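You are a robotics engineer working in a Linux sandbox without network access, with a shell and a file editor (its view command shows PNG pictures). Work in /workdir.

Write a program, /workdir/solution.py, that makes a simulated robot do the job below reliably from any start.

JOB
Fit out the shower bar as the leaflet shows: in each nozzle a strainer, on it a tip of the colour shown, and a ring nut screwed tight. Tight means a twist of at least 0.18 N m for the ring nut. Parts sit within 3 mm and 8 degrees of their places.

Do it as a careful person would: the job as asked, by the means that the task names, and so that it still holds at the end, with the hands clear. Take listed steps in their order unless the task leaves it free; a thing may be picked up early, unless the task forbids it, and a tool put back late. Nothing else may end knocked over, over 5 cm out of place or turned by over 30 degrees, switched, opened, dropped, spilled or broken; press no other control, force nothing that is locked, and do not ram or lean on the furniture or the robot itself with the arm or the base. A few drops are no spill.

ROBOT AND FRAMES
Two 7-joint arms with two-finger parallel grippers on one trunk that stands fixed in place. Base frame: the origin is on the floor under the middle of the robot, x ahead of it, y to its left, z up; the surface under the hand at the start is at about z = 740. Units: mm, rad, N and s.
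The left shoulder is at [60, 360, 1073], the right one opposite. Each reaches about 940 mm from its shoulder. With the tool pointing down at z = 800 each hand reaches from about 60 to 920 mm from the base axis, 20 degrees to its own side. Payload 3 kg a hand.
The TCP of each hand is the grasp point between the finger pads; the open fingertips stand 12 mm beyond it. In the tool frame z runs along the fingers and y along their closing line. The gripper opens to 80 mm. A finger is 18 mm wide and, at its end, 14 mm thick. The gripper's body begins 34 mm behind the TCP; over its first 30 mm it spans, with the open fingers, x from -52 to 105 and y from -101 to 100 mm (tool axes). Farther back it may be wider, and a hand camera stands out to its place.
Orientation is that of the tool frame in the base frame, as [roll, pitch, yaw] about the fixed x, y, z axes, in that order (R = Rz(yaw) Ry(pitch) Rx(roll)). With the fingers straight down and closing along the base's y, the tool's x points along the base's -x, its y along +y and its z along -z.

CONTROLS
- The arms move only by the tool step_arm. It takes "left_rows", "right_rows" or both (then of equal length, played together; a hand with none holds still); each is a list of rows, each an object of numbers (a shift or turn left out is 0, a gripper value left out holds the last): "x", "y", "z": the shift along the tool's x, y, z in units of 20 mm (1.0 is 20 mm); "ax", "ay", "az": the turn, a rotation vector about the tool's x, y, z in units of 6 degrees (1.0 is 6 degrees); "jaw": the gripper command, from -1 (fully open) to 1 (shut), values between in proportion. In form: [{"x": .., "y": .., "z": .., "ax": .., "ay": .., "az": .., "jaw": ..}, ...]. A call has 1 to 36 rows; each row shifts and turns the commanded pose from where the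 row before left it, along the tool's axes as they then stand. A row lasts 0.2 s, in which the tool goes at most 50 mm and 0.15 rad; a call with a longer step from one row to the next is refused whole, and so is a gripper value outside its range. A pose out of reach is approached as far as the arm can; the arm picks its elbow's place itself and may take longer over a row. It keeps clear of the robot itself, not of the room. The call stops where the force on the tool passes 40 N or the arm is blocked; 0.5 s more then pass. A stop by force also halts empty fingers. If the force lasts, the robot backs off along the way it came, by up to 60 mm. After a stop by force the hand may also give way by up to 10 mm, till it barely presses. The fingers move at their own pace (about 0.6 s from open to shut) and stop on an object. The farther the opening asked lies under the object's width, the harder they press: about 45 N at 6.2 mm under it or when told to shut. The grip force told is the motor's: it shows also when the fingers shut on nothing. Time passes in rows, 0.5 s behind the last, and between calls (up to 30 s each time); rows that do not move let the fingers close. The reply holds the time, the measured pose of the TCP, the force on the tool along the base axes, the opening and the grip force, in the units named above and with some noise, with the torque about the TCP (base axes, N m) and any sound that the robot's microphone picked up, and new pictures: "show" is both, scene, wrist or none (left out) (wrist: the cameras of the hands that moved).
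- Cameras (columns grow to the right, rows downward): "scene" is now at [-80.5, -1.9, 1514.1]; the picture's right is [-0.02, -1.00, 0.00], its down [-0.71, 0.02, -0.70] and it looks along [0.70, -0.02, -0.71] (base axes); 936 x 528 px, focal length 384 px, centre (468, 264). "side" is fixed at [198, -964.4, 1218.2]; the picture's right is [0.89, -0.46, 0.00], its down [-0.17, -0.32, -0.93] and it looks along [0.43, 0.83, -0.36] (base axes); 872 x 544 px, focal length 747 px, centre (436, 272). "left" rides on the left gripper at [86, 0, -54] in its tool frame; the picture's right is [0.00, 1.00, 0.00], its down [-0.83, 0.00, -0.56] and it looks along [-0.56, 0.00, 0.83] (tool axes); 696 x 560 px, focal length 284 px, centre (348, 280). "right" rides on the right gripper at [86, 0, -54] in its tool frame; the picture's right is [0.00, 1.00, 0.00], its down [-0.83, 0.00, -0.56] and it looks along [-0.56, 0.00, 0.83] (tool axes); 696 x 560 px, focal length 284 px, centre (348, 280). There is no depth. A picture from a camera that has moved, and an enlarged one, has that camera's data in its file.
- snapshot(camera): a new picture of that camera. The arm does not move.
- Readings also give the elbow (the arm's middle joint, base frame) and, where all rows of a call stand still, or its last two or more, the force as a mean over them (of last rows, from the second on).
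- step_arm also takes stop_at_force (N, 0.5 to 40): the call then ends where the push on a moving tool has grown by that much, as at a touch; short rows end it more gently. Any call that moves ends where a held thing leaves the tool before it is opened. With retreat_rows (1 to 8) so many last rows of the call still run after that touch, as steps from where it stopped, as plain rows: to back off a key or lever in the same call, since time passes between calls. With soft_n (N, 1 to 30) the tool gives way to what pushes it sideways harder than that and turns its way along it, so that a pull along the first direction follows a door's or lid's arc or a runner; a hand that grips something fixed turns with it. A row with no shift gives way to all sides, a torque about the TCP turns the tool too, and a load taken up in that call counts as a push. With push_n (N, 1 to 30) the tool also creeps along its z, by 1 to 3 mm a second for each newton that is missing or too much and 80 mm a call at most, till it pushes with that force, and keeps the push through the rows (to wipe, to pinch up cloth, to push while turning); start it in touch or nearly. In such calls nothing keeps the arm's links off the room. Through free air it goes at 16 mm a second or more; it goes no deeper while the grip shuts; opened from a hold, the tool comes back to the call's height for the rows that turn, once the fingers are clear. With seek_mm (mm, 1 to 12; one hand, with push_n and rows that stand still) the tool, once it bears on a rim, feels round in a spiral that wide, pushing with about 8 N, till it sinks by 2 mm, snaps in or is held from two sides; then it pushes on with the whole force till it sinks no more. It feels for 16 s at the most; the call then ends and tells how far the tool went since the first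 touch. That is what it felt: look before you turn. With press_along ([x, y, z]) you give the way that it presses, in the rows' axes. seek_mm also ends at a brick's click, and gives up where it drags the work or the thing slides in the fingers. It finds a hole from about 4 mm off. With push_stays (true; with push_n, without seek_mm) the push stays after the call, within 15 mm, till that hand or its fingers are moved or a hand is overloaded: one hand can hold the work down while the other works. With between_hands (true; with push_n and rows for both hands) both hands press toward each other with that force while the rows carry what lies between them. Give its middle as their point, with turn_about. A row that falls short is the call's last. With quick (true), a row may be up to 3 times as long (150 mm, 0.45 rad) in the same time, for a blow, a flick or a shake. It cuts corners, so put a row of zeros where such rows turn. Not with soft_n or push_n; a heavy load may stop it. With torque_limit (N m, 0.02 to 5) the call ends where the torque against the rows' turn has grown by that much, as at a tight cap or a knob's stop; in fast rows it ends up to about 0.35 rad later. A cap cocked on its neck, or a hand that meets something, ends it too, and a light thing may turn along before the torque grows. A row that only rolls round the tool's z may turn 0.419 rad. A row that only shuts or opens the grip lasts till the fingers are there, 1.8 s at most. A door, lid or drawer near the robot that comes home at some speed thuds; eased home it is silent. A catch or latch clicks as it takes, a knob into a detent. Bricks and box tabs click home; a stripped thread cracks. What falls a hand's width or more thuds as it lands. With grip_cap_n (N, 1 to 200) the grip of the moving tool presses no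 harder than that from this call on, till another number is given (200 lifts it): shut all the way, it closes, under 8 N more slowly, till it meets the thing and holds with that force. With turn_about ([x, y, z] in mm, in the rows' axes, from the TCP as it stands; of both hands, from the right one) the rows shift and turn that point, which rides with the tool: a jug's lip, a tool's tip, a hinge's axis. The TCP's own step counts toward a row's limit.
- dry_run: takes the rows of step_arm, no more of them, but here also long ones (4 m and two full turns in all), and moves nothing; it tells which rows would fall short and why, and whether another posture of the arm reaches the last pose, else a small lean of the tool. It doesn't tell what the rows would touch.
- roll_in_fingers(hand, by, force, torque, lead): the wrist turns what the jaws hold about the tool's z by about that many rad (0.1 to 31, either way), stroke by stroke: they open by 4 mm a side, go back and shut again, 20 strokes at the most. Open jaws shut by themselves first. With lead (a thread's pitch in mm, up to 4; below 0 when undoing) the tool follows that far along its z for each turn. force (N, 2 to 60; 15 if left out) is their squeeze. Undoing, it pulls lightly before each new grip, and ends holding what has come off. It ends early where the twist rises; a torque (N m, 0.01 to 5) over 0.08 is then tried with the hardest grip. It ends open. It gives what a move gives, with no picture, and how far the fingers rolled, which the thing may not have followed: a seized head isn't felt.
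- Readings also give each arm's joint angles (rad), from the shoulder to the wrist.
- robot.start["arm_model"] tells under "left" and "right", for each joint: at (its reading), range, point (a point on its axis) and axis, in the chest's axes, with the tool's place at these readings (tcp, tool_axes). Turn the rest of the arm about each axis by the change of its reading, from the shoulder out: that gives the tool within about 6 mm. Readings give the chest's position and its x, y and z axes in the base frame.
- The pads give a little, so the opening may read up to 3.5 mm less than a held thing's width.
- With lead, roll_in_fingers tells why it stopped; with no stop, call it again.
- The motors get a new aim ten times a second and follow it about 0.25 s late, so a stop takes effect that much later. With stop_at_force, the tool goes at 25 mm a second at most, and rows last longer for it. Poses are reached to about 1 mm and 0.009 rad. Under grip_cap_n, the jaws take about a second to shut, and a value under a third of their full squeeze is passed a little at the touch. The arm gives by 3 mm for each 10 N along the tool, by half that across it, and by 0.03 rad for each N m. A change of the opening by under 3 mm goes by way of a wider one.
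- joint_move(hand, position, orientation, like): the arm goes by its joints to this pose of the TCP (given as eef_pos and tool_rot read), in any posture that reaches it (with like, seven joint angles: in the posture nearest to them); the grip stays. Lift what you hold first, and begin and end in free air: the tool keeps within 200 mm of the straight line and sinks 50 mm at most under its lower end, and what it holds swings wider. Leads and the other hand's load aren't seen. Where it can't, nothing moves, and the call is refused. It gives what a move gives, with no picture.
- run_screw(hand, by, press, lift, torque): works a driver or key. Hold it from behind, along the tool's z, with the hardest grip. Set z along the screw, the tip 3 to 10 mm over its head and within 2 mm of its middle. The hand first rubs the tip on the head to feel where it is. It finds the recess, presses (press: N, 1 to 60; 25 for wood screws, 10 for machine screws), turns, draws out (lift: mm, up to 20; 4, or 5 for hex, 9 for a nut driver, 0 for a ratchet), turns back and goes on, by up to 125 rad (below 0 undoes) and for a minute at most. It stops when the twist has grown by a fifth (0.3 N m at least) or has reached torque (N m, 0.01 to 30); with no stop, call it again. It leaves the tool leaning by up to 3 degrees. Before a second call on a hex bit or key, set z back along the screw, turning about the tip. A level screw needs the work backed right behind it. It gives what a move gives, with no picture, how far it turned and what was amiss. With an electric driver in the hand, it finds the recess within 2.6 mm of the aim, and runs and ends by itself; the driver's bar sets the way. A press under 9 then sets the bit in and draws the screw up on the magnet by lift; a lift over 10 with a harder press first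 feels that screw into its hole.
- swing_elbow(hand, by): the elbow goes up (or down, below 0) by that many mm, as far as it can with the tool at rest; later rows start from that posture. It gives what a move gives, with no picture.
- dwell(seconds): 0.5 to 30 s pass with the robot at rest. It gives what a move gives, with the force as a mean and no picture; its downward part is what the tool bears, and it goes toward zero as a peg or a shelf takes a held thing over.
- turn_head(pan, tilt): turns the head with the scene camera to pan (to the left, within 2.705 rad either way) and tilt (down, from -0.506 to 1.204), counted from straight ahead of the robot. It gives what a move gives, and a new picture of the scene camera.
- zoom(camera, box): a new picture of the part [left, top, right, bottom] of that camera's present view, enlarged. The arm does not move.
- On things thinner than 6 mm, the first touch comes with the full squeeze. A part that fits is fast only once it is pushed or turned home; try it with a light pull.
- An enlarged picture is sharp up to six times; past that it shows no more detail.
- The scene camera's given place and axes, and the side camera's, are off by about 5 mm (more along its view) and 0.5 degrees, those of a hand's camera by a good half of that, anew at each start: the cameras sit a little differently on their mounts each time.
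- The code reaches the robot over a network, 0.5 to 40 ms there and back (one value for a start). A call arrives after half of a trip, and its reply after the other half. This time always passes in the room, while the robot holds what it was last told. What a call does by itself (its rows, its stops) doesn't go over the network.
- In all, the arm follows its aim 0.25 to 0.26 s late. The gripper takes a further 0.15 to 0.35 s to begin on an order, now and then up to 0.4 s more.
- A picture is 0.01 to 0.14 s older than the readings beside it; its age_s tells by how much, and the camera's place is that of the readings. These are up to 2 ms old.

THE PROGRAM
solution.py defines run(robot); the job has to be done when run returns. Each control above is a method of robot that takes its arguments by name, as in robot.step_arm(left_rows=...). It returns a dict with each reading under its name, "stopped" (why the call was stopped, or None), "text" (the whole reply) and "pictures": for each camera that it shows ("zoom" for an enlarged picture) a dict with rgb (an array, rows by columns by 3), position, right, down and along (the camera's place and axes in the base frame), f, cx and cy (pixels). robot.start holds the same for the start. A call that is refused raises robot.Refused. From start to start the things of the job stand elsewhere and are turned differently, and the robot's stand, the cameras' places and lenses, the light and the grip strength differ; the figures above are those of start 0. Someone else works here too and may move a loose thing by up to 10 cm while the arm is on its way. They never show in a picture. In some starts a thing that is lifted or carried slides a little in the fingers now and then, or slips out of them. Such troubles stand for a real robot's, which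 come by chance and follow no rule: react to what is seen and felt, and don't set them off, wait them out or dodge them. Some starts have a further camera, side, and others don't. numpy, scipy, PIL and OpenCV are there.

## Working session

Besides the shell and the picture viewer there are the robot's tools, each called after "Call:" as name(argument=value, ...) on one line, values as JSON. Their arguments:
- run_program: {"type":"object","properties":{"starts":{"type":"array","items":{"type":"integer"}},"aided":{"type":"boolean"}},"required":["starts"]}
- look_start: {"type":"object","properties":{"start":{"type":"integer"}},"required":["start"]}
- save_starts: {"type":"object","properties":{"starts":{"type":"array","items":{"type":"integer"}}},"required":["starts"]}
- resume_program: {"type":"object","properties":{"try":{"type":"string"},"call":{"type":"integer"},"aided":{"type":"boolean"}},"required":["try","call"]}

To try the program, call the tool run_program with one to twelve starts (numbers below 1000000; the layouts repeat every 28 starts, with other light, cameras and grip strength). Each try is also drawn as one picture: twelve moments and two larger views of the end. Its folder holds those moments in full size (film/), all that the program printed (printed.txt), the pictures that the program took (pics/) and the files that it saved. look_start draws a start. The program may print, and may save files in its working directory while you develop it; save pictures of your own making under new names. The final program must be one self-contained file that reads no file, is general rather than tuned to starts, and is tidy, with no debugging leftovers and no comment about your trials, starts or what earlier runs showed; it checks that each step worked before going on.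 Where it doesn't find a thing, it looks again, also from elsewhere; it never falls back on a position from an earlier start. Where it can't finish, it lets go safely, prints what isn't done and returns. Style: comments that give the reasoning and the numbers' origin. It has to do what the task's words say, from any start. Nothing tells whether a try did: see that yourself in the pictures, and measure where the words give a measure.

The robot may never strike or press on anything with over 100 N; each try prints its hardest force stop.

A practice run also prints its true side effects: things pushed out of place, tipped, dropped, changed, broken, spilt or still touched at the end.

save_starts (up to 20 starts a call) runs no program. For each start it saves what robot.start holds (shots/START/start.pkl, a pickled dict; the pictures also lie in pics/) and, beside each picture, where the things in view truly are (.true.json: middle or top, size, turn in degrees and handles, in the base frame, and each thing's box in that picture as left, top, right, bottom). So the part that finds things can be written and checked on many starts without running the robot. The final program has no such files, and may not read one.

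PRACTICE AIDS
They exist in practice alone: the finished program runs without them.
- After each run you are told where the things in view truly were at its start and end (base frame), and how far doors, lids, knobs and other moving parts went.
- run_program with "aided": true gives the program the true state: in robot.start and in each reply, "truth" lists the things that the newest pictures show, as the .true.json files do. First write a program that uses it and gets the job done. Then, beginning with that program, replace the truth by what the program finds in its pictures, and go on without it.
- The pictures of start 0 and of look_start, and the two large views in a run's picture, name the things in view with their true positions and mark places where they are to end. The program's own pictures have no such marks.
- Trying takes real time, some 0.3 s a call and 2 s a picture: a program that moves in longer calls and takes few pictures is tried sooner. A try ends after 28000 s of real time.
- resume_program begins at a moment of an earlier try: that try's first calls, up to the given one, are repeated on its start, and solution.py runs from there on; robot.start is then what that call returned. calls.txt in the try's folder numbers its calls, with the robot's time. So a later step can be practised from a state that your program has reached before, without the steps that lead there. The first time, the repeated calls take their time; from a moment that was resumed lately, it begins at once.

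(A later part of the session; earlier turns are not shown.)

```bash
cd /workdir && cat src/50_moves.py src/65_nut.py; cat tmp/t12.py; grep -h DRAGX runs/047*/*/log.txt 2>/dev/null | cut -c1-330 | head -40; ls runs | tail -3; ls runs/047*
```

```text
# ---------------------------------------------------------------------------------------------
# Getting about and getting one's bearings
# ---------------------------------------------------------------------------------------------

CRUISE_Z = NOZZLE_Z + 31 + 13            # the top of a fitted tip, and room to spare


class Trouble(Exception):
    """A step did not go as planned. The job looks again and plans anew."""


class GiveUp(Exception):
    """There is no safe way to go on."""


def is_knock(stop):
    return bool(stop) and ('blocked' in stop or 'limit' in stop)


class Crew:
    """The two arms at the bench. One works while the other waits out of its way."""

    def __init__(self, robot):
        self.robot = robot
        self.arms = [Arm(robot, 'right'), Arm(robot, 'left')]
        self.bench = Bench()
        self.knocks = 0

    @staticmethod
    def parking(arm):
        """Out to the side with the upper arm upright, and with the left hand 50 mm off the wall."""
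        return Pose(np.array([530.0, min(480.0 * arm.sign, arm.wall_y - 150), 980.0]))

    def spare_room(self, arm, pose):
        """The arm's spare reach, or less where it comes near the parked one."""
        other = self.arms[arm is self.arms[0]]
        return min(arm.spare_reach(pose), length((pose.tcp - self.parking(other).tcp) * LEVEL) - 280)

    def is_parked(self, arm):
        return arm is None or length(arm.tcp - self.parking(arm).tcp) < 20

    def park(self, arm):
        if not self.is_parked(arm):
            self.route(arm, self.parking(arm))
        if arm.shoulder_twist > 1.0:
            arm.untwist()

    def travel(self, arm, goal, **options):
        self.park(self.arms[arm is self.arms[0]])
        if arm.shoulder_twist > 1.9:
            self.route(arm, self.parking(arm), **options)
            arm.untwist()
        self.route(arm, goal, **options)

    @staticmethod
    def lifted(pose, skin):
        """The pose, raised if need be till the hand and its load pass over all but the leaflet."""
        return pose.shifted(UP * max(0.0, CRUISE_Z - pose.carry(skin)[:, 2].min()))

    def route(self, arm, goal, skin=None, opening=None):
        """Straight up, across, and straight down to the goal. Where the way across would graze
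        the leaflet or the wall or leave the arm's reach, it is taken nearer to the robot. For a
        big turn the hand stands upright, so that the last joint alone makes it."""
        skin = hand_skin(round(max(arm.opening, opening or 0))) if skin is None else skin
        start, end = self.lifted(arm.pose, skin), self.lifted(goal, skin)
        tall = [block for block in self.bench.blocks() if block.slope or block.top > CRUISE_Z] if self.bench.bar else []
        room = min(12, clearance(start, skin, tall) - 1, clearance(end, skin, tall) - 1)
        reach = min(0, arm.spare_reach(start), arm.spare_reach(end))
        big_turn = abs(end.yaw - start.yaw) > 45 * DEG and max(abs(start.lean), abs(end.lean)) > 22 * DEG

        def corner(pose, pull, upright):
            tcp = pose.tcp
            if pull:
                pull = min(pull, length((tcp - arm.shoulder) * LEVEL) - 480)
                tcp = at_height(tcp - pull * heading(arm.azimuth(tcp)), max(start.tcp[2], end.tcp[2]))
            return self.lifted(Pose(tcp, pose.yaw, 0.0 if upright else pose.lean), skin)

        def flaw(step):
            low = shortfall(step.carry(skin)[:, 2].min(), CRUISE_Z - 6)
            return shortfall(arm.spare_reach(step), reach) + 10 * (low + shortfall(clearance(step, skin, tall), room))

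        least = math.inf
        for upright, pull in product((big_turn, not big_turn), range(0, 401, 50)):
            way = [start, corner(start, pull, upright), corner(end, pull, upright), end]
            worst = max(flaw(step) for a, b in zip(way, way[1:]) for step in a.steps_to(b, 40))
            if worst < least:
                least, corners = worst, way
            if worst == 0:
                break
        # The fingers change their opening only once they are up and clear.
        if opening is not None and abs(opening - arm.opening) > 3:
            stop = arm.follow([start]) or arm.follow(corners[1:] + [goal], opening=opening)
        else:
            stop = arm.follow(corners + [goal])
        self.check(arm, goal, stop)

    def check(self, arm, goal, stop):
        self.knocks += is_knock(stop)
        if self.knocks > 3 and is_knock(stop):
            raise GiveUp('the arms keep meeting things that were not seen')
        if stop:
            raise Trouble(stop)
        if length(arm.tcp - goal.tcp) > 8 or length(rotvec(goal.axes @ arm.axes.T)) > 0.04:
            raise Trouble(f'the {arm.side} arm does not reach its pose')

    def hover(self, arm, point, height, turned=0.0, lean=0.0):
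        """Take the open hand that high over the point, or as near to that as it can go. `turned`
        counts from the arm's own direction. Returns False if there is no such place."""
        skin, blocks, azimuth = hand_skin(80), self.bench.blocks(), arm.azimuth(point)
        for out in sorted(range(-375, 200, 15), key=abs):
            pose = Pose(point + out * heading(azimuth) + (height + max(0, -out / 3)) * UP, azimuth + turned, lean)
            if self.spare_room(arm, pose) > 10 and clearance(pose, skin, blocks) > 15:
                self.travel(arm, pose, opening=80)
                return True
        return False

    def nearest_arm(self, point):
        return min(self.arms, key=lambda arm: length(point - arm.shoulder))

    # --- the first look round ---

    def get_bearings(self):
        """Find the fixtures and the parts, and set both hand cameras true on the way."""
        pictures = []
        for x, y in ((600, 230), (540, 150), (700, 180)):
            for arm in self.arms:
                self.route(arm, Pose(np.array([x, y * arm.sign, 1060.0])), opening=80)
                pictures.append((arm, arm.snapshot()))
                if len(pictures) <= 2:
                    arm.wood = wood_tint(arm.view(pictures[-1][1], 80))
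            views = [arm.view(picture, 80) for arm, picture in pictures]
            self.bench.find_bar(views)
            if self.bench.bar and self.bench.find_leaflet_and_holder(views):
                break
        if not self.bench.bar:
            raise GiveUp('the shower bar is not to be seen')
        for arm in self.arms:
            arm.wall_y = self.bench.bar.centre[1] + WALL_Y
        for arm in self.arms:
            self.calibrate(arm)
        views = [arm.view(picture, 80) for arm, picture in pictures]
        self.bench.find_leaflet_and_holder(views)
        for view in views:
            self.bench.update(view)

    def calibrate(self, arm):
        """Find how the camera sits on the hand, and just where the bar is.

        The camera is some 3 mm and 0.3 degrees off its told place, and a tip has under 1 mm of
        play. Seen with the hand turned and leant both ways, from near and far, the nozzles' rims
        stay in one place only if the mount is right.
        """
        bar, own = self.bench.bar, 2 + arm.sign
        rims = []                        # (nozzle, camera as told, pixel of the rim's middle)
        slack = np.array([3, 3, 3, 0.01, 0.01, 0.01, 20, 20, 4, 0.1])

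        def rim_at(q, index):
            return Fixture(bar.centre + q[6:9], bar.angle + q[9]).point(0, (index - 2) * NOZZLE_PITCH, NOZZLE_Z + q[8])

        def misses(q):
            return np.concatenate([(told.remounted(q[:6]).project(rim_at(q, i)) - pixel) / told.scale(rim_at(q, i))
                                   for i, told, pixel in rims] + [np.zeros(0)])

        q = np.zeros(10)
        looks = (170, 0, 0), (50, 0, 0), (60, 80, -20), (70, 80, 20), (70, -80, 20), (60, -80, -20)
        for height, turned, lean in looks:
            if not self.hover(arm, rim_at(q, own), height, turned * DEG, lean * DEG):
                continue
            roam = 14 if height > 100 else 7
            for index in range(5) if height > 100 else (own, own + arm.sign):
                picture = arm.zoom(rim_at(q, index), 18 + roam)
                view = arm.view(picture, arm.opening)
                rim, support = fit_part([view], Part('steel', rim_at(q, index), UP), (20, 20, 3, 0, 0, 0), roam)
                if support > 0.3:
                    rims.append((index, arm.told_camera(picture), view.camera.project(rim.foot)))
            q = least_squares(lambda q: np.append(misses(q), 0.1 * q / slack), q, x_scale=slack,
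                              loss='soft_l1', f_scale=0.3).x
            arm.mount = q[:6]
        if len(rims) < 9 or np.median(abs(misses(q))) > 0.3:
            raise GiveUp(f'the {arm.side} camera does not see the nozzles clearly')
        # The first arm says where the bar is; the other's figures are shifted to agree with it.
        if arm is self.arms[0]:
            self.bench.bar = Fixture(at_height(rim_at(q, 2), BENCH_Z), bar.angle + q[9])
        arm.offset = arm.offset + self.bench.nozzle(own).foot - rim_at(q, own)


def wood_tint(view):
    """Wood fills most of the bench's near half, so the median there is its tint."""
    x, y = np.meshgrid(np.arange(450, 800, 10.0), np.arange(-450, 400, 10.0))
    points = np.stack([x, y, np.full_like(x, BENCH_Z)], -1).reshape(-1, 3)
    return np.median(sample(view.tint, view.camera.project(points[view.shows(points)])), 0)


# ---------------------------------------------------------------------------------------------
# Turning a nut
# ---------------------------------------------------------------------------------------------

THREAD_PITCH = 2.0
# N m. From its seat on, a nut's twist grows by about 0.02 a degree. One that has merely snagged on
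# the tip's flange drags at about 0.25 and then stops dead. So a nut counts as tight once it is seen
# to turn on under more than that, which is also well over the 0.18 that the job asks for.
TWIST_FELT, TWIST_AIM, TWIST_LIMIT, UNDO_LIMIT = 0.15, 0.3, 0.7, 1.0
TURNED_ON = 3 * DEG                      # the ribs are read to about a degree


class NutTurner:
    """One hand at one nut. It turns in strokes about the vertical, the first from `start`."""

    def __init__(self, job, index):
        plan = job.planner.strokes(index)
        if plan is None:
            raise GiveUp(f'no hand can turn nut {index + 1}')
        self.arm, self.start, self.stroke = plan
        self.job, self.index, self.nut = job, index, job.bench.stacks[index][2]
        self.home = Part('black', job.bench.nozzle(index).foot + NUT_TIGHT * UP, UP)
        self.is_tight = False

    def is_down(self):
        return self.nut.foot[2] < self.home.foot[2] + 1.5

    def round_nut(self, yaw):
        return Pose(self.start.tcp + (self.nut.foot[2] - self.home.foot[2]) * UP, yaw, self.start.lean)

    def height_after(self, angle):
        """Of the nut's foot, turned anticlockwise by that angle from where it is."""
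        return np.clip(self.nut.foot[2] + THREAD_PITCH * angle / (2 * math.pi), self.home.foot[2], NOZZLE_Z + SEAT[NUT])

    def go(self, pose, **options):
        self.job.crew.check(self.arm, pose, self.arm.follow([pose], 6, **options))

    def lower_hand(self):
        self.go(self.round_nut(self.start.yaw), stop_at_force=8)

    def grip_at(self, pose, squeeze):
        self.go(pose)
        self.arm.settle(pose)
        self.arm.grip(0, squeeze)

    def take_hold(self, yaw, squeeze):
        self.grip_at(self.round_nut(yaw), squeeze)
        if not 30 < self.arm.opening < 40:
            raise Trouble(f'the fingers do not find nut {self.index + 1}')

    def look(self):
        """Note the nut's height, and return the angle of its ribs."""
        view = self.arm.look(self.nut.middle, 32)
        seen, support = fit_part([view], self.nut, (0.5, 0.5, 3, 0.03, 0.03, 0), 6)
        seen = seen if support > SEEN else self.nut
        self.nut.foot[2] = seen.foot[2]
        return rib_angle(view, seen)

    def look_from_above(self):
        self.job.reach(self.arm, self.start.shifted(35 * UP), self.start, opening=SCREW_OPENING)
        self.look()

    def turn_nut(self, yaw, angle, squeeze, torque):
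        """One stroke that follows the thread. Returns whether the torque ended it."""
        self.take_hold(yaw, squeeze)
        stop = self.arm.twist(angle, sink=self.nut.foot[2] - self.height_after(angle), torque_limit=torque)
        self.nut.foot[2] = self.height_after(self.arm.pose.yaw - yaw)
        self.arm.grip(SCREW_OPENING)
        return 'torque' in (stop or '')

    def tighten(self):
        """Turn on in steps of 2 degrees till the nut is tight or stuck; returns False if it is neither.
        The pads creep between two ribs, so there is room to meet two of those."""
        arm, onward = self.arm, min(70 * DEG, self.stroke)
        self.take_hold(max(arm.pose.yaw, self.start.yaw - self.stroke + onward), 35)
        highest, ribs = 0.0, []          # how the ribs stood at each high reading
        for count in range(round(onward / (2 * DEG))):
            stop = arm.twist(-2 * DEG, pace=0.012)
            highest = max(highest, arm.moment[2])
            if arm.moment[2] > TWIST_AIM:
                ribs.append(self.look())
                # Counted from the second, as a single high reading may be noise.
                self.is_tight = len(ribs) > 2 and TURNED_ON <= (ribs[1] - ribs[-1]) % (30 * DEG) < 20 * DEG
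            runs_free = count > 10 and highest < TWIST_FELT
            if stop or self.is_tight or highest > TWIST_LIMIT or runs_free:
                break
        arm.grip(SCREW_OPENING)
        return len(ribs) > 2 or highest > TWIST_LIMIT

    def run_down(self):
        """Running free the nut takes about 0.02 N m. At 15 N the pads slip at about 0.3 N m, so
        meeting the seat at speed does no harm. Two turns should do; three and a half may."""
        self.lower_hand()
        for _ in range(math.ceil(7 * math.pi / self.stroke)):
            if self.turn_nut(self.start.yaw, -self.stroke, 15, 0.14) and self.tighten():
                break
        else:
            self.tighten()
        self.arm.slide(40 * UP, 10)

    def clear_snag(self):
        """Ease the nut and turn the tip a little, holding it by what stands out of the nut."""
        back = min(50 * DEG, self.stroke)
        self.lower_hand()
        self.turn_nut(self.start.yaw - back, back, 35, UNDO_LIMIT)
        rise = NUT.height - GRIP_STANDING[NUT] + 2 + fingertips(self.start.lean)
        self.grip_at(self.round_nut(self.start.yaw).shifted(rise * UP), 10)
        self.arm.twist(-12 * DEG, pace=0.04)
        self.arm.grip(SCREW_OPENING)

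    def undo(self):
        """Two and a half turns free the nut, so that it can be lifted off."""
        self.lower_hand()
        for _ in range(math.ceil(5 * math.pi / self.stroke)):
            self.turn_nut(self.start.yaw - self.stroke, self.stroke, 35, UNDO_LIMIT)
        self.arm.slide(40 * UP, 10)
# offline: standing parts in awkward places
exec(open('/workdir/tmp/lay.py').read().split("if __name__")[0])
import time
def _p(p): return 'None' if p is None else '%s y%.0f l%.0f' % (p.tcp.round(1),p.yaw / DEG, p.lean / DEG)
j,T=setup(1); b=j.bench; b.holder=None
def case(bar,leaf,col,x,y):
    b.bar=Fixture(np.array([*bar,740.]),0.); b.leaflet=leaf and Fixture(np.array([leaf[0],leaf[1],740.]),leaf[2]*DEG)
    for a in j.crew.arms: a.wall_y=bar[1]+690
    p=Part(col,np.array([x,y,740.]),UP); b.loose=[p]; out=[];t0=time.time()
    for n in range(3):
        m=j.planner.into_the_open(p)
        if not m: out.append('NONE');break
        g=clearance(m.pick,hand_skin(m.opening),b.blocks([m.part])); r=m.arm.spare_reach(m.pick)
        if m.drag is not None:
            m.part.foot=m.part.foot+m.drag; out.append('DRAG %s %s gap%.1f reach%.1f c%.0f'%(m.drag[:2].round(),_p(m.pick),g,r,m.cost)); continue
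        out.append('%s[%s gap%.1f reach%.1f hold%.1f c%.0f]'%(m.arm.side[0],_p(m.pick),g,r,purchase(m.part,m.pick),m.cost)); break
    return out, time.time()-t0
if __name__=='__main__':
  for c in [((770,-70),(915,-188,-3),'red',803,1),((770,30),(886,82,-4.5),'yellow',940,-169),((770,30),(886,82,-4.5),'yellow',905,-187)]+[((769,30),(862,104,7),*c) for c in [('yellow',793,58),('yellow',793,30),('yellow',793,0),('yellow',800,0),('yellow',810,0),('yellow',830,0),('black',806,58),('black',802,0),('black',820,0),('green',797,0),('green',793,30)]]:
    out,t=case(*c); print(*c[2:],'::',*out,'%.0fs'%t,flush=True)
047_start1
047_start2
047_start4
runs/047_start0:
calls.txt
f001.jpg
f002.jpg
f003.jpg
f004.jpg
f005.jpg
f006.jpg
f007.jpg
f008.jpg
f009.jpg
f010.jpg
f011.jpg
f012.jpg
f013.jpg
f014.jpg
f015.jpg
f016.jpg
f017.jpg
f018.jpg
f019.jpg
f020.jpg
f021.jpg
f022.jpg
f023.jpg
f024.jpg
f025.jpg
f026.jpg
f027.jpg
f028.jpg
f029.jpg
f030.jpg
f031.jpg
f032.jpg
f033.jpg
f034.jpg
f035.jpg
f036.jpg
f037.jpg
f038.jpg
f039.jpg
f040.jpg
f041.jpg
f042.jpg
f043.jpg
f044.jpg
film
film.png
fits.pkl
log.txt
pics
printed.txt
solution.py

runs/047_start1:
calls.txt
f001.jpg
f002.jpg
f003.jpg
f004.jpg
f005.jpg
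f006.jpg
f007.jpg
f008.jpg
f009.jpg
f010.jpg
f011.jpg
f012.jpg
f013.jpg
f014.jpg
f015.jpg
f016.jpg
f017.jpg
f018.jpg
f019.jpg
f020.jpg
f021.jpg
f022.jpg
f023.jpg
f024.jpg
f025.jpg
f026.jpg
f027.jpg
f028.jpg
f029.jpg
f030.jpg
f031.jpg
f032.jpg
f033.jpg
f034.jpg
f035.jpg
f036.jpg
f037.jpg
f038.jpg
f039.jpg
f040.jpg
f041.jpg
f042.jpg
f043.jpg
f044.jpg
f045.jpg
f046.jpg
f047.jpg
f048.jpg
f049.jpg
f050.jpg
f051.jpg
f052.jpg
f053.jpg
f054.jpg
f055.jpg
f056.jpg
f057.jpg
f058.jpg
f059.jpg
f060.jpg
f061.jpg
f062.jpg
f063.jpg
f064.jpg
f065.jpg
f066.jpg
f067.jpg
f068.jpg
f069.jpg
f070.jpg
f071.jpg
f072.jpg
f073.jpg
f074.jpg
f075.jpg
f076.jpg
f077.jpg
f078.jpg
f079.jpg
f080.jpg
f081.jpg
f082.jpg
f083.jpg
f084.jpg
f085.jpg
f086.jpg
f087.jpg
f088.jpg
f089.jpg
f090.jpg
f091.jpg
f092.jpg
f093.jpg
f094.jpg
f095.jpg
f096.jpg
f097.jpg
f098.jpg
f099.jpg
f100.jpg
f101.jpg
f102.jpg
f103.jpg
f104.jpg
f105.jpg
f106.jpg
f107.jpg
f108.jpg
f109.jpg
f110.jpg
f111.jpg
f112.jpg
f113.jpg
f114.jpg
f115.jpg
f116.jpg
f117.jpg
f118.jpg
f119.jpg
f120.jpg
f121.jpg
f122.jpg
f123.jpg
f124.jpg
f125.jpg
f126.jpg
f127.jpg
f128.jpg
f129.jpg
f130.jpg
f131.jpg
f132.jpg
f133.jpg
f134.jpg
f135.jpg
f136.jpg
f137.jpg
f138.jpg
f139.jpg
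f140.jpg
f141.jpg
f142.jpg
f143.jpg
f144.jpg
f145.jpg
f146.jpg
f147.jpg
f148.jpg
f149.jpg
f150.jpg
f151.jpg
f152.jpg
f153.jpg
f154.jpg
f155.jpg
f156.jpg
f157.jpg
f158.jpg
f159.jpg
f160.jpg
f161.jpg
f162.jpg
f163.jpg
f164.jpg
f165.jpg
f166.jpg
f167.jpg
f168.jpg
f169.jpg
f170.jpg
f171.jpg
f172.jpg
f173.jpg
f174.jpg
f175.jpg
f176.jpg
f177.jpg
f178.jpg
f179.jpg
f180.jpg
f181.jpg
f182.jpg
f183.jpg
f184.jpg
film
film.png
fits.pkl
log.txt
pics
printed.txt
solution.py

runs/047_start2:
calls.txt
f001.jpg
f002.jpg
f003.jpg
f004.jpg
f005.jpg
f006.jpg
f007.jpg
f008.jpg
f009.jpg
f010.jpg
f011.jpg
f012.jpg
f013.jpg
f014.jpg
f015.jpg
f016.jpg
f017.jpg
f018.jpg
f019.jpg
f020.jpg
f021.jpg
f022.jpg
f023.jpg
f024.jpg
f025.jpg
f026.jpg
f027.jpg
f028.jpg
f029.jpg
f030.jpg
f031.jpg
f032.jpg
f033.jpg
f034.jpg
f035.jpg
f036.jpg
f037.jpg
f038.jpg
f039.jpg
f040.jpg
f041.jpg
f042.jpg
f043.jpg
f044.jpg
f045.jpg
f046.jpg
f047.jpg
f048.jpg
f049.jpg
f050.jpg
f051.jpg
f052.jpg
f053.jpg
f054.jpg
f055.jpg
f056.jpg
f057.jpg
f058.jpg
f059.jpg
f060.jpg
f061.jpg
f062.jpg
f063.jpg
f064.jpg
f065.jpg
f066.jpg
f067.jpg
f068.jpg
f069.jpg
f070.jpg
f071.jpg
f072.jpg
f073.jpg
f074.jpg
f075.jpg
f076.jpg
f077.jpg
f078.jpg
f079.jpg
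f080.jpg
f081.jpg
f082.jpg
f083.jpg
f084.jpg
f085.jpg
f086.jpg
f087.jpg
f088.jpg
f089.jpg
f090.jpg
f091.jpg
f092.jpg
f093.jpg
f094.jpg
f095.jpg
f096.jpg
f097.jpg
f098.jpg
f099.jpg
f100.jpg
f101.jpg
f102.jpg
f103.jpg
f104.jpg
f105.jpg
f106.jpg
f107.jpg
f108.jpg
f109.jpg
f110.jpg
f111.jpg
f112.jpg
f113.jpg
f114.jpg
f115.jpg
f116.jpg
f117.jpg
f118.jpg
f119.jpg
f120.jpg
f121.jpg
f122.jpg
f123.jpg
f124.jpg
film
film.png
fits.pkl
log.txt
pics
printed.txt
solution.py

runs/047_start4:
calls.txt
f001.jpg
f002.jpg
f003.jpg
f004.jpg
f005.jpg
f006.jpg
f007.jpg
f008.jpg
f009.jpg
f010.jpg
f011.jpg
f012.jpg
f013.jpg
f014.jpg
f015.jpg
f016.jpg
f017.jpg
f018.jpg
f019.jpg
f020.jpg
f021.jpg
f022.jpg
f023.jpg
f024.jpg
f025.jpg
f026.jpg
f027.jpg
f028.jpg
f029.jpg
f030.jpg
f031.jpg
f032.jpg
f033.jpg
f034.jpg
f035.jpg
f036.jpg
f037.jpg
f038.jpg
f039.jpg
f040.jpg
f041.jpg
f042.jpg
f043.jpg
f044.jpg
f045.jpg
f046.jpg
f047.jpg
f048.jpg
f049.jpg
f050.jpg
f051.jpg
f052.jpg
f053.jpg
f054.jpg
f055.jpg
f056.jpg
f057.jpg
f058.jpg
f059.jpg
f060.jpg
f061.jpg
f062.jpg
f063.jpg
f064.jpg
f065.jpg
f066.jpg
f067.jpg
f068.jpg
f069.jpg
f070.jpg
f071.jpg
f072.jpg
f073.jpg
f074.jpg
f075.jpg
f076.jpg
f077.jpg
f078.jpg
f079.jpg
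f080.jpg
f081.jpg
f082.jpg
f083.jpg
f084.jpg
f085.jpg
f086.jpg
f087.jpg
f088.jpg
f089.jpg
f090.jpg
f091.jpg
f092.jpg
f093.jpg
f094.jpg
f095.jpg
f096.jpg
f097.jpg
f098.jpg
f099.jpg
f100.jpg
f101.jpg
f102.jpg
f103.jpg
f104.jpg
f105.jpg
f106.jpg
f107.jpg
f108.jpg
f109.jpg
f110.jpg
f111.jpg
f112.jpg
f113.jpg
f114.jpg
f115.jpg
f116.jpg
f117.jpg
f118.jpg
f119.jpg
f120.jpg
f121.jpg
f122.jpg
f123.jpg
f124.jpg
f125.jpg
f126.jpg
f127.jpg
f128.jpg
f129.jpg
f130.jpg
f131.jpg
f132.jpg
f133.jpg
f134.jpg
f135.jpg
f136.jpg
f137.jpg
f138.jpg
f139.jpg
f140.jpg
f141.jpg
f142.jpg
f143.jpg
f144.jpg
f145.jpg
f146.jpg
f147.jpg
f148.jpg
f149.jpg
f150.jpg
f151.jpg
f152.jpg
f153.jpg
f154.jpg
f155.jpg
f156.jpg
f157.jpg
f158.jpg
f159.jpg
f160.jpg
f161.jpg
f162.jpg
f163.jpg
f164.jpg
f165.jpg
f166.jpg
f167.jpg
f168.jpg
f169.jpg
f170.jpg
f171.jpg
f172.jpg
f173.jpg
f174.jpg
f175.jpg
f176.jpg
f177.jpg
f178.jpg
f179.jpg
f180.jpg
f181.jpg
f182.jpg
f183.jpg
f184.jpg
f185.jpg
f186.jpg
f187.jpg
f188.jpg
f189.jpg
f190.jpg
f191.jpg
f192.jpg
f193.jpg
f194.jpg
film
film.png
fits.pkl
log.txt
pics
printed.txt
solution.py
```

```bash
cd /workdir && grep -h -A8 "DRAGX\|^ *[0-9.]* *t:" runs/047_start4/log.txt | grep -v "^.*#\|route\|examine\|any_pose" | cut -c1-360 | head -50; grep -h "no touch" runs/047_*/log.txt
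```

```text
  88.7  t: 88.7
left_eef_pos: [761.1, 289.8, 774.3]
left_tool_rot: [-3.142, 0.003, -3.14]
left_wrist_force: [-1.4, -2.4, 7.6]
left_moment: [0.03, 0.05, 0.01]
left_gripper_width: 0.4
left_grip_force: 32.7
left_joint angles: [0.014, 0.888, 0.103, 1.518, -0.119, 0.737, 0.169]
left_elbow: [358.3, 348.5, 1208.3]
--
 101.5  DRAGX red 7 lean 0 0 0 z0.4 F[-0.5  0.5  0.9] | lag[0 1] t0 z0.6 Fz [8] Fxy [-1.4 -2.4] | lag[0 1] t0 z0.5 Fz [5] Fxy [ 1.  -1.7] | lag[0 1] t0 z0.6 Fz [8] Fxy [-0.9 -2.7] | lag[0 1] t0 z0.6 Fz [8] Fxy [ 1.  -2.3]
--
 132.4  t: 132.4
left_eef_pos: [770.0, 314.6, 774.2]
left_tool_rot: [3.142, 0.004, -3.14]
left_wrist_force: [-0.7, 2.2, 7.6]
left_moment: [0.07, 0.02, -0.04]
left_gripper_width: 0.0
left_grip_force: 1.2
left_joint angles: [-0.002, 0.906, 0.08, 1.48, -0.093, 0.756, 0.117]
left_elbow: [358.4, 352.8, 1204.9]
--
 145.2  DRAGX red 7 lean 0 6.5 10 z0.6 F[-0.7 -0.8  4.4] | lag[0 1] t0 z0.5 Fz [8] Fxy [-0.7  2.2] | lag[0 1] t0 z0.6 Fz [6] Fxy [0.1 1.3] | lag[0 1] t0 z0.4 Fz [6] Fxy [1.2 1.2] | lag[0 1] t0 z0.3 Fz [8] Fxy [-0.5  1.9]
--
 173.5  t: 173.5
left_eef_pos: [765.8, 291.3, 775.0]
left_tool_rot: [-3.136, 0.126, -3.136]
left_wrist_force: [0.0, -1.0, 7.1]
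left_moment: [0.03, 0.08, -0.01]
left_gripper_width: 0.0
left_grip_force: 0.0
left_joint angles: [0.045, 0.855, 0.058, 1.614, -0.094, 0.548, 0.162]
left_elbow: [352.1, 344.4, 1218.0]
--
 186.3  DRAGX red 7 lean 7 9 0 z0.6 F[-1.5  0.   4.1] | lag[1 0] t0 z0.3 Fz [7] Fxy [ 0. -1.] | lag[ 1 -1] t0 z0.5 Fz [7] Fxy [ 0.2 -1.8] | lag[ 2 -1] t0 z0.6 Fz [7] Fxy [-0.2 -1.9] | lag[ 1 -1] t0 z0.5 Fz [7] Fxy [-0.8 -1.9]
--
 217.0  t: 217.0
left_eef_pos: [775.3, 324.8, 775.1]
left_tool_rot: [-3.14, 0.122, -3.138]
left_wrist_force: [-0.2, 1.6, 7.0]
left_moment: [0.07, 0.05, 0.02]
left_gripper_width: 0.0
left_grip_force: 0.3
left_joint angles: [0.005, 0.874, 0.051, 1.576, -0.079, 0.571, 0.101]
left_elbow: [354.1, 354.6, 1211.4]
--
 229.8  DRAGX red 7 lean 7 13.5 0 z0.4 F[-0.3  0.7  3.3] | lag[0 0] t0 z0.4 Fz [7] Fxy [-0.2  1.6] | lag[0 0] t0 z0.4 Fz [6] Fxy [0.1 2.9] | lag[0 0] t0 z0.3 Fz [7] Fxy [-0.6  2.4] | lag[-1  0] t0 z0.4 Fz [6] Fxy [0.1 1.6]
--
 259.3  t: 259.3
left_eef_pos: [762.5, 292.0, 775.8]
  89.2  PRINT no touch
 188.8  PRINT no touch
```

```bash
cd /workdir && for d in runs/047_*; do grep -n -B6 "no touch" $d/log.txt | cut -c1-260; done; grep -h "DRAGX" runs/047_start2/log.txt runs/047_start1/log.txt | cut -c1-300; head -c 600 runs/047_start2/calls.txt
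```

```text
43-  70.0   #18 any_pose red [ 662.9 -242.5  744.2] t83.0 d [-1.3   1.05  3.29] s 0.15 truth [-1.3 -0.5  5.4] t0
44-  70.0   #19 any_pose red [ 677.2 -259.4  742.5] t96.5 d [-2.38 -0.33 -0.6 ] s 0.15 truth [-0.5  0.7  9.8] t0
45-  70.0   any_pose red [ 669.4 -250.   739.6] t0.0 [ 0. -0.  1.] s 0.68
46-  75.7  play 10 {} [ 669.  -250.1  864.4] y-0 l0 err [-0.4 -0.1  0.4] w 0.4 g 31.4 F [ 0.2  0.7 -0.3] M [-0.02  0.03  0.01] 
47-  75.7  route r [ 669.4 -250.   864. ] y0 l0 err [-0.4 -0.1  0.4] q [ 0.3  0.5 -0.1  2.   0.1  0.7  0.1] elb 16 wall 923
48-  76.4  play 1 {'grip_cap_n': 20} [ 669.  -250.1  864.3] y0 l0 err [-0.4 -0.1  0.3] w 0.4 g 31.2 F [-0.4 -0.5 -0.2] M [-0.02 -0.02  0.02] 
49:  89.2  PRINT no touch
172- 171.3   #71 any_pose red [ 630.1 -209.   743.7] t79.4 d [-1.62  0.84  3.26] s 0.16 truth [-1.1 -0.7  5.3] t0
173- 171.3   #72 any_pose red [ 646.7 -223.8  743.4] t99.3 d [-1.75 -0.04 -0.33] s 0.14 truth [-1.4 -0.2  9.4] t0
174- 171.3   any_pose red [ 637.1 -215.8  740.3] t0.1 [ 0. -0.  1.] s 0.66
175- 177.2  play 11 {} [ 650.1 -215.   864.9] y-0 l7 err [ 1.   0.9 -0.1] w 0.0 g 0.0 F [ 0.6  0.2 -0.1] M [ 0.03 -0.04  0.02] 
176- 177.2  route r [ 649.1 -215.9  865. ] y0 l7 err [ 1.   0.9 -0.1] q [ 0.4  0.4 -0.2  2.1  0.1  0.5  0.2] elb 23 wall 854
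177- 177.9  play 1 {'grip_cap_n': 20} [ 650.1 -214.9  865. ] y-0 l7 err [ 1.  1. -0.] w 0.0 g 0.0 F [-0.2 -0.3 -0.1] M [-0.04  0.    0.  ] 
178: 188.8  PRINT no touch
  95.6  DRAGX black 5 lean 0 0 0 z0.6 F[-0.9  0.1  5. ] | lag[ 0 -7] t0 z0.7 Fz [7] Fxy [-0.3 -2.3] | lag[  0 -12] t0 z0.7 Fz [6] Fxy [-1.  -2.2] | lag[  0 -17] t0 z0.6 Fz [4] Fxy [-1.4 -0.7] | lag[  0 -20] t0 z0.5 Fz [5] Fxy [ 0.  -1.3]
 128.7  DRAGX black 5 lean 0 6.5 10 z0.5 F[-1.   0.   3.3] | lag[2 2] t0 z0.7 Fz [5] Fxy [0.1 1.6] | lag[2 2] t0 z0.4 Fz [5] Fxy [0.6 1.5] | lag[2 4] t0 z0.6 Fz [6] Fxy [0.6 1.5] | lag[2 4] t0 z0.5 Fz [6] Fxy [-0.3  1.8]
 161.8  DRAGX black 5 lean 7 9 0 z0.3 F[-0.2 -1.3  0.9] | lag[ 2 -2] t0 z0.3 Fz [4] Fxy [-0.8 -1.1] | lag[ 2 -3] t0 z0.2 Fz [4] Fxy [-0.2 -1.5] | lag[ 2 -4] t0 z0.2 Fz [5] Fxy [-0.5 -2.2] | lag[ 2 -4] t0 z0.2 Fz [6] Fxy [-0.6 -1.1]
 194.8  DRAGX black 5 lean 7 13.5 0 z0.3 F[-0.5  0.   4.7] | lag[3 4] t0 z0.3 Fz [5] Fxy [-0.4  1.5] | lag[5 6] t0 z0.1 Fz [6] Fxy [0.  1.4] | lag[5 6] t0 z0.2 Fz [5] Fxy [0.7 1.5] | lag[4 6] t0 z0.3 Fz [5] Fxy [-1.4  1.1]
 229.3  DRAGX black 5 lean 14 9 0 z0.1 F[-1.  -0.1  3.5] | lag[ 0 -3] t0 z0.2 Fz [7] Fxy [-1.5 -1.1] | lag[ 1 -5] t0 z0.2 Fz [3] Fxy [-1.  -0.3] | lag[ 1 -5] t1 z0.3 Fz [5] Fxy [-0.2 -1.8] | lag[ 2 -6] t1 z0.1 Fz [4] Fxy [-0.4 -2.5]
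 262.5  DRAGX black 5 lean 14 13.5 0 z0.2 F[-0.4  0.9  3.2] | lag[1 1] t0 z0.2 Fz [7] Fxy [-1.3  2.3] | lag[4 3] t0 z0.0 Fz [7] Fxy [0.4 1.5] | lag[5 4] t0 z-0.2 Fz [5] Fxy [-0.2 -0.2] | lag[4 4] t0 z0.1 Fz [4] Fxy [0.  1.3]
 295.3  DRAGX black 5 lean 14 11.5 10 z0.4 F[ 0.  -0.1  3.1] | lag[ 1 -2] t0 z0.2 Fz [5] Fxy [ 0.1 -1.8] | lag[ 2 -6] t0 z0.1 Fz [3] Fxy [ 0.6 -0.2] | lag[  2 -11] t0 z0.2 Fz [4] Fxy [-0.3 -1. ] | lag[  3 -15] t0 z0.1 Fz [6] Fxy [-1.6 -1.3]
 328.9  DRAGX black 5 lean -14 11.5 0 z0.1 F[-1.3 -0.5  3.1] | lag[1 6] t0 z0.4 Fz [5] Fxy [0.8 1.5] | lag[2 7] t0 z0.2 Fz [5] Fxy [0.4 1.7] | lag[3 8] t0 z0.4 Fz [6] Fxy [-0.2  1.7] | lag[ 3 10] t1 z0.4 Fz [5] Fxy [0.2 2.5]
 362.0  DRAGX black 5 lean 21 9 0 z0.1 F[-0.9  0.6  4.3] | lag[ 0 -2] t0 z0.1 Fz [5] Fxy [ 0.5 -1.4] | lag[ 1 -4] t0 z0.1 Fz [4] Fxy [-0.3 -1.4] | lag[ 1 -5] t2 z-0.2 Fz [6] Fxy [-0.4 -1.4] | lag[ 2 -6] t2 z-0.0 Fz [5] Fxy [-1.  -0.4]
 395.6  DRAGX black 5 lean 28 9 0 z0.3 F[-0.4 -0.4  3.1] | lag[2 2] t0 z-0.1 Fz [5] Fxy [0.5 0.9] | lag[3 4] t0 z-0.1 Fz [4] Fxy [0.8 1.4] | lag[2 6] t0 z0.1 Fz [3] Fxy [-0.8  1.4] | lag[4 6] t0 z0.1 Fz [4] Fxy [0.  0.9]
  96.0  DRAGX red 4 lean 0 0 0 z0.2 F[-0.8  1.8  4.5] | lag[ 0 -1] t0 z-0.1 Fz [4] Fxy [ 1.1 -0.8] | lag[1 0] t0 z0.2 Fz [4] Fxy [ 0.5 -0.8] | lag[0 0] t0 z-0.1 Fz [6] Fxy [-1.4 -0.4] | lag[ 0 -1] t0 z-0.1 Fz [3] Fxy [ 0.1 -1. ]
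 129.9  DRAGX red 4 lean 0 6.5 10 z0.1 F[-1.  -0.5  4.5] | lag[0 0] t0 z0.3 Fz [5] Fxy [0.7 0.1] | lag[1 1] t0 z-0.0 Fz [2] Fxy [0.1 0.3] | lag[1 1] t0 z0.1 Fz [4] Fxy [-0.7  2. ] | lag[0 0] t0 z0.1 Fz [4] Fxy [0.1 1.2]
 162.7  DRAGX red 4 lean 7 9 0 z-0.2 F[-1.4 -0.7  4.7] | lag[0 0] t0 z0.1 Fz [5] Fxy [-0.9 -1.5] | lag[0 0] t0 z-0.1 Fz [4] Fxy [-0.2 -0.9] | lag[0 0] t0 z-0.1 Fz [5] Fxy [-0.4 -2.1] | lag[0 0] t0 z-0.1 Fz [4] Fxy [ 0.2 -1.5]
 222.9  DRAGX red 4 lean 14 9 0 z-0.2 F[-0.9 -0.1  3.2] | lag[0 0] t0 z-0.2 Fz [4] Fxy [ 0.  -1.3] | lag[0 0] t0 z0.0 Fz [5] Fxy [ 0.6 -1.3] | lag[1 0] t0 z-0.2 Fz [3] Fxy [-0.1 -0.7] | lag[0 0] t0 z-0.1 Fz [2] Fxy [ 0.1 -0.4]
 256.1  DRAGX red 4 lean 14 13.5 0 z-0.2 F[-1.1 -0.6  3.6] | lag[1 2] t0 z-0.2 Fz [3] Fxy [-0.1 -0.2] | lag[1 2] t0 z-0.2 Fz [3] Fxy [-0.2  0.3] | lag[1 2] t0 z-0.1 Fz [5] Fxy [-0.7  1.1] | lag[1 2] t0 z-0.3 Fz [4] Fxy [-0.1  0.1]
 294.4  DRAGX red 4 lean 14 11.5 10 z-0.1 F[-0.6 -0.5  5.1] | lag[0 0] t0 z-0.3 Fz [4] Fxy [-0.2 -1.2] | lag[0 0] t0 z-0.1 Fz [3] Fxy [ 0.2 -1.1] | lag[0 0] t0 z-0.2 Fz [5] Fxy [-0.7 -0.9] | lag[0 0] t0 z-0.3 Fz [3] Fxy [-0.9 -1.1]
 330.3  DRAGX red 4 lean -14 11.5 0 z-0.1 F[-0.5 -0.8  0.9] | lag[0 2] t0 z0.1 Fz [3] Fxy [-0.3  1.3] | lag[0 2] t0 z-0.3 Fz [4] Fxy [0.7 0.6] | lag[0 2] t0 z-0.4 Fz [4] Fxy [1.1 0.9] | lag[0 2] t0 z-0.2 Fz [4] Fxy [0.1 1.6]
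 362.7  DRAGX red 4 lean 21 9 0 z-0.0 F[-1.7 -0.4  3.1] | lag[0 1] t0 z-0.3 Fz [4] Fxy [-0.2 -1. ] | lag[0 1] t0 z-0.3 Fz [4] Fxy [-1.1 -1. ] | lag[0 1] t0 z-0.3 Fz [2] Fxy [ 0.5 -0.2] | lag[0 1] t0 z-0.2 Fz [4] Fxy [0.8 0.1]
 397.7  DRAGX red 4 lean 28 9 0 z-0.3 F[-0.3  0.4  0. ] | lag[0 2] t0 z-0.3 Fz [4] Fxy [-0.4 -0.2] | lag[2 1] t0 z-0.2 Fz [5] Fxy [-0.4  1.4] | lag[1 1] t0 z-0.4 Fz [4] Fxy [-0.1  1.3] | lag[1 1] t0 z-0.5 Fz [6] Fxy [-1.3  1. ]
1 1.8 s step_arm
2 1.8 s snapshot
3 3.0 s step_arm
4 3.9 s step_arm
5 3.9 s snapshot
6 6.4 s step_arm
7 7.7 s step_arm
8 9.8 s step_arm
9 9.8 s zoom
10 10.0 s zoom
11 10.2 s zoom
12 10.3 s zoom
13 10.4 s zoom
14 12.5 s step_arm
15 12.6 s zoom
16 12.7 s zoom
17 16.3 s step_arm
18 17.2 s step_arm
19 17.2 s zoom
20 17.3 s zoom
21 19.6 s step_arm
22 19.7 s zoom
23 19.8 s zoom
24 23.3 s step_arm
25 25.8 s step_arm
26 25.8 s zoom
27 26.0 s zoom
28 28.2 s step_arm
29 28.3 s zoom
30 28.4 s zoom
31 31.7 s step_arm
32 33.0 s step_arm
33 35.3 s step_arm
34 37.0 s step_arm
35 37.0 s zoom
36 37.2 s zoom
37
```

```bash
cd /workdir && for d in runs/047_*; do if grep -q "no touch" $d/log.txt; then echo $d; awk '($2>74 && $2<92) || ($2>176 && $2<191)' $d/calls.txt | tr '\n' ';'; echo; fi; done
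```

```text
runs/047_start0
70 75.7 s step_arm;71 76.4 s step_arm;72 77.9 s step_arm;73 78.6 s step_arm;74 79.3 s step_arm;75 80.0 s step_arm;76 80.7 s step_arm;77 80.7 s snapshot;78 81.5 s step_arm;79 82.2 s step_arm;80 82.8 s step_arm;81 83.6 s step_arm;82 84.3 s step_arm;83 85.0 s step_arm;84 85.7 s step_arm;85 86.4 s step_arm;86 87.1 s step_arm;87 87.8 s step_arm;88 88.5 s step_arm;89 89.2 s step_arm;90 90.9 s step_arm;
runs/047_start1
72 76.5 s step_arm;73 77.2 s step_arm;74 78.7 s step_arm;75 78.7 s snapshot;76 79.5 s step_arm;77 80.2 s step_arm;78 80.9 s step_arm;79 81.6 s step_arm;80 82.3 s step_arm;81 83.0 s step_arm;82 83.8 s step_arm;83 84.5 s step_arm;84 85.2 s step_arm;85 85.9 s step_arm;86 87.6 s step_arm;87 87.6 s snapshot;88 89.3 s step_arm;89 89.3 s snapshot;90 91.1 s step_arm;91 91.1 s snapshot;170 177.2 s step_arm;171 177.9 s step_arm;172 179.4 s step_arm;173 180.2 s step_arm;174 180.2 s snapshot;175 180.9 s step_arm;176 181.6 s step_arm;177 182.3 s step_arm;178 183.0 s step_arm;179 183.8 s step_arm;180 184.5 s step_arm;181 185.2 s step_arm;182 185.9 s step_arm;183 186.6 s step_arm;184 187.3 s step_arm;185 188.0 s step_arm;186 188.8 s step_arm;187 190.5 s step_arm;
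```

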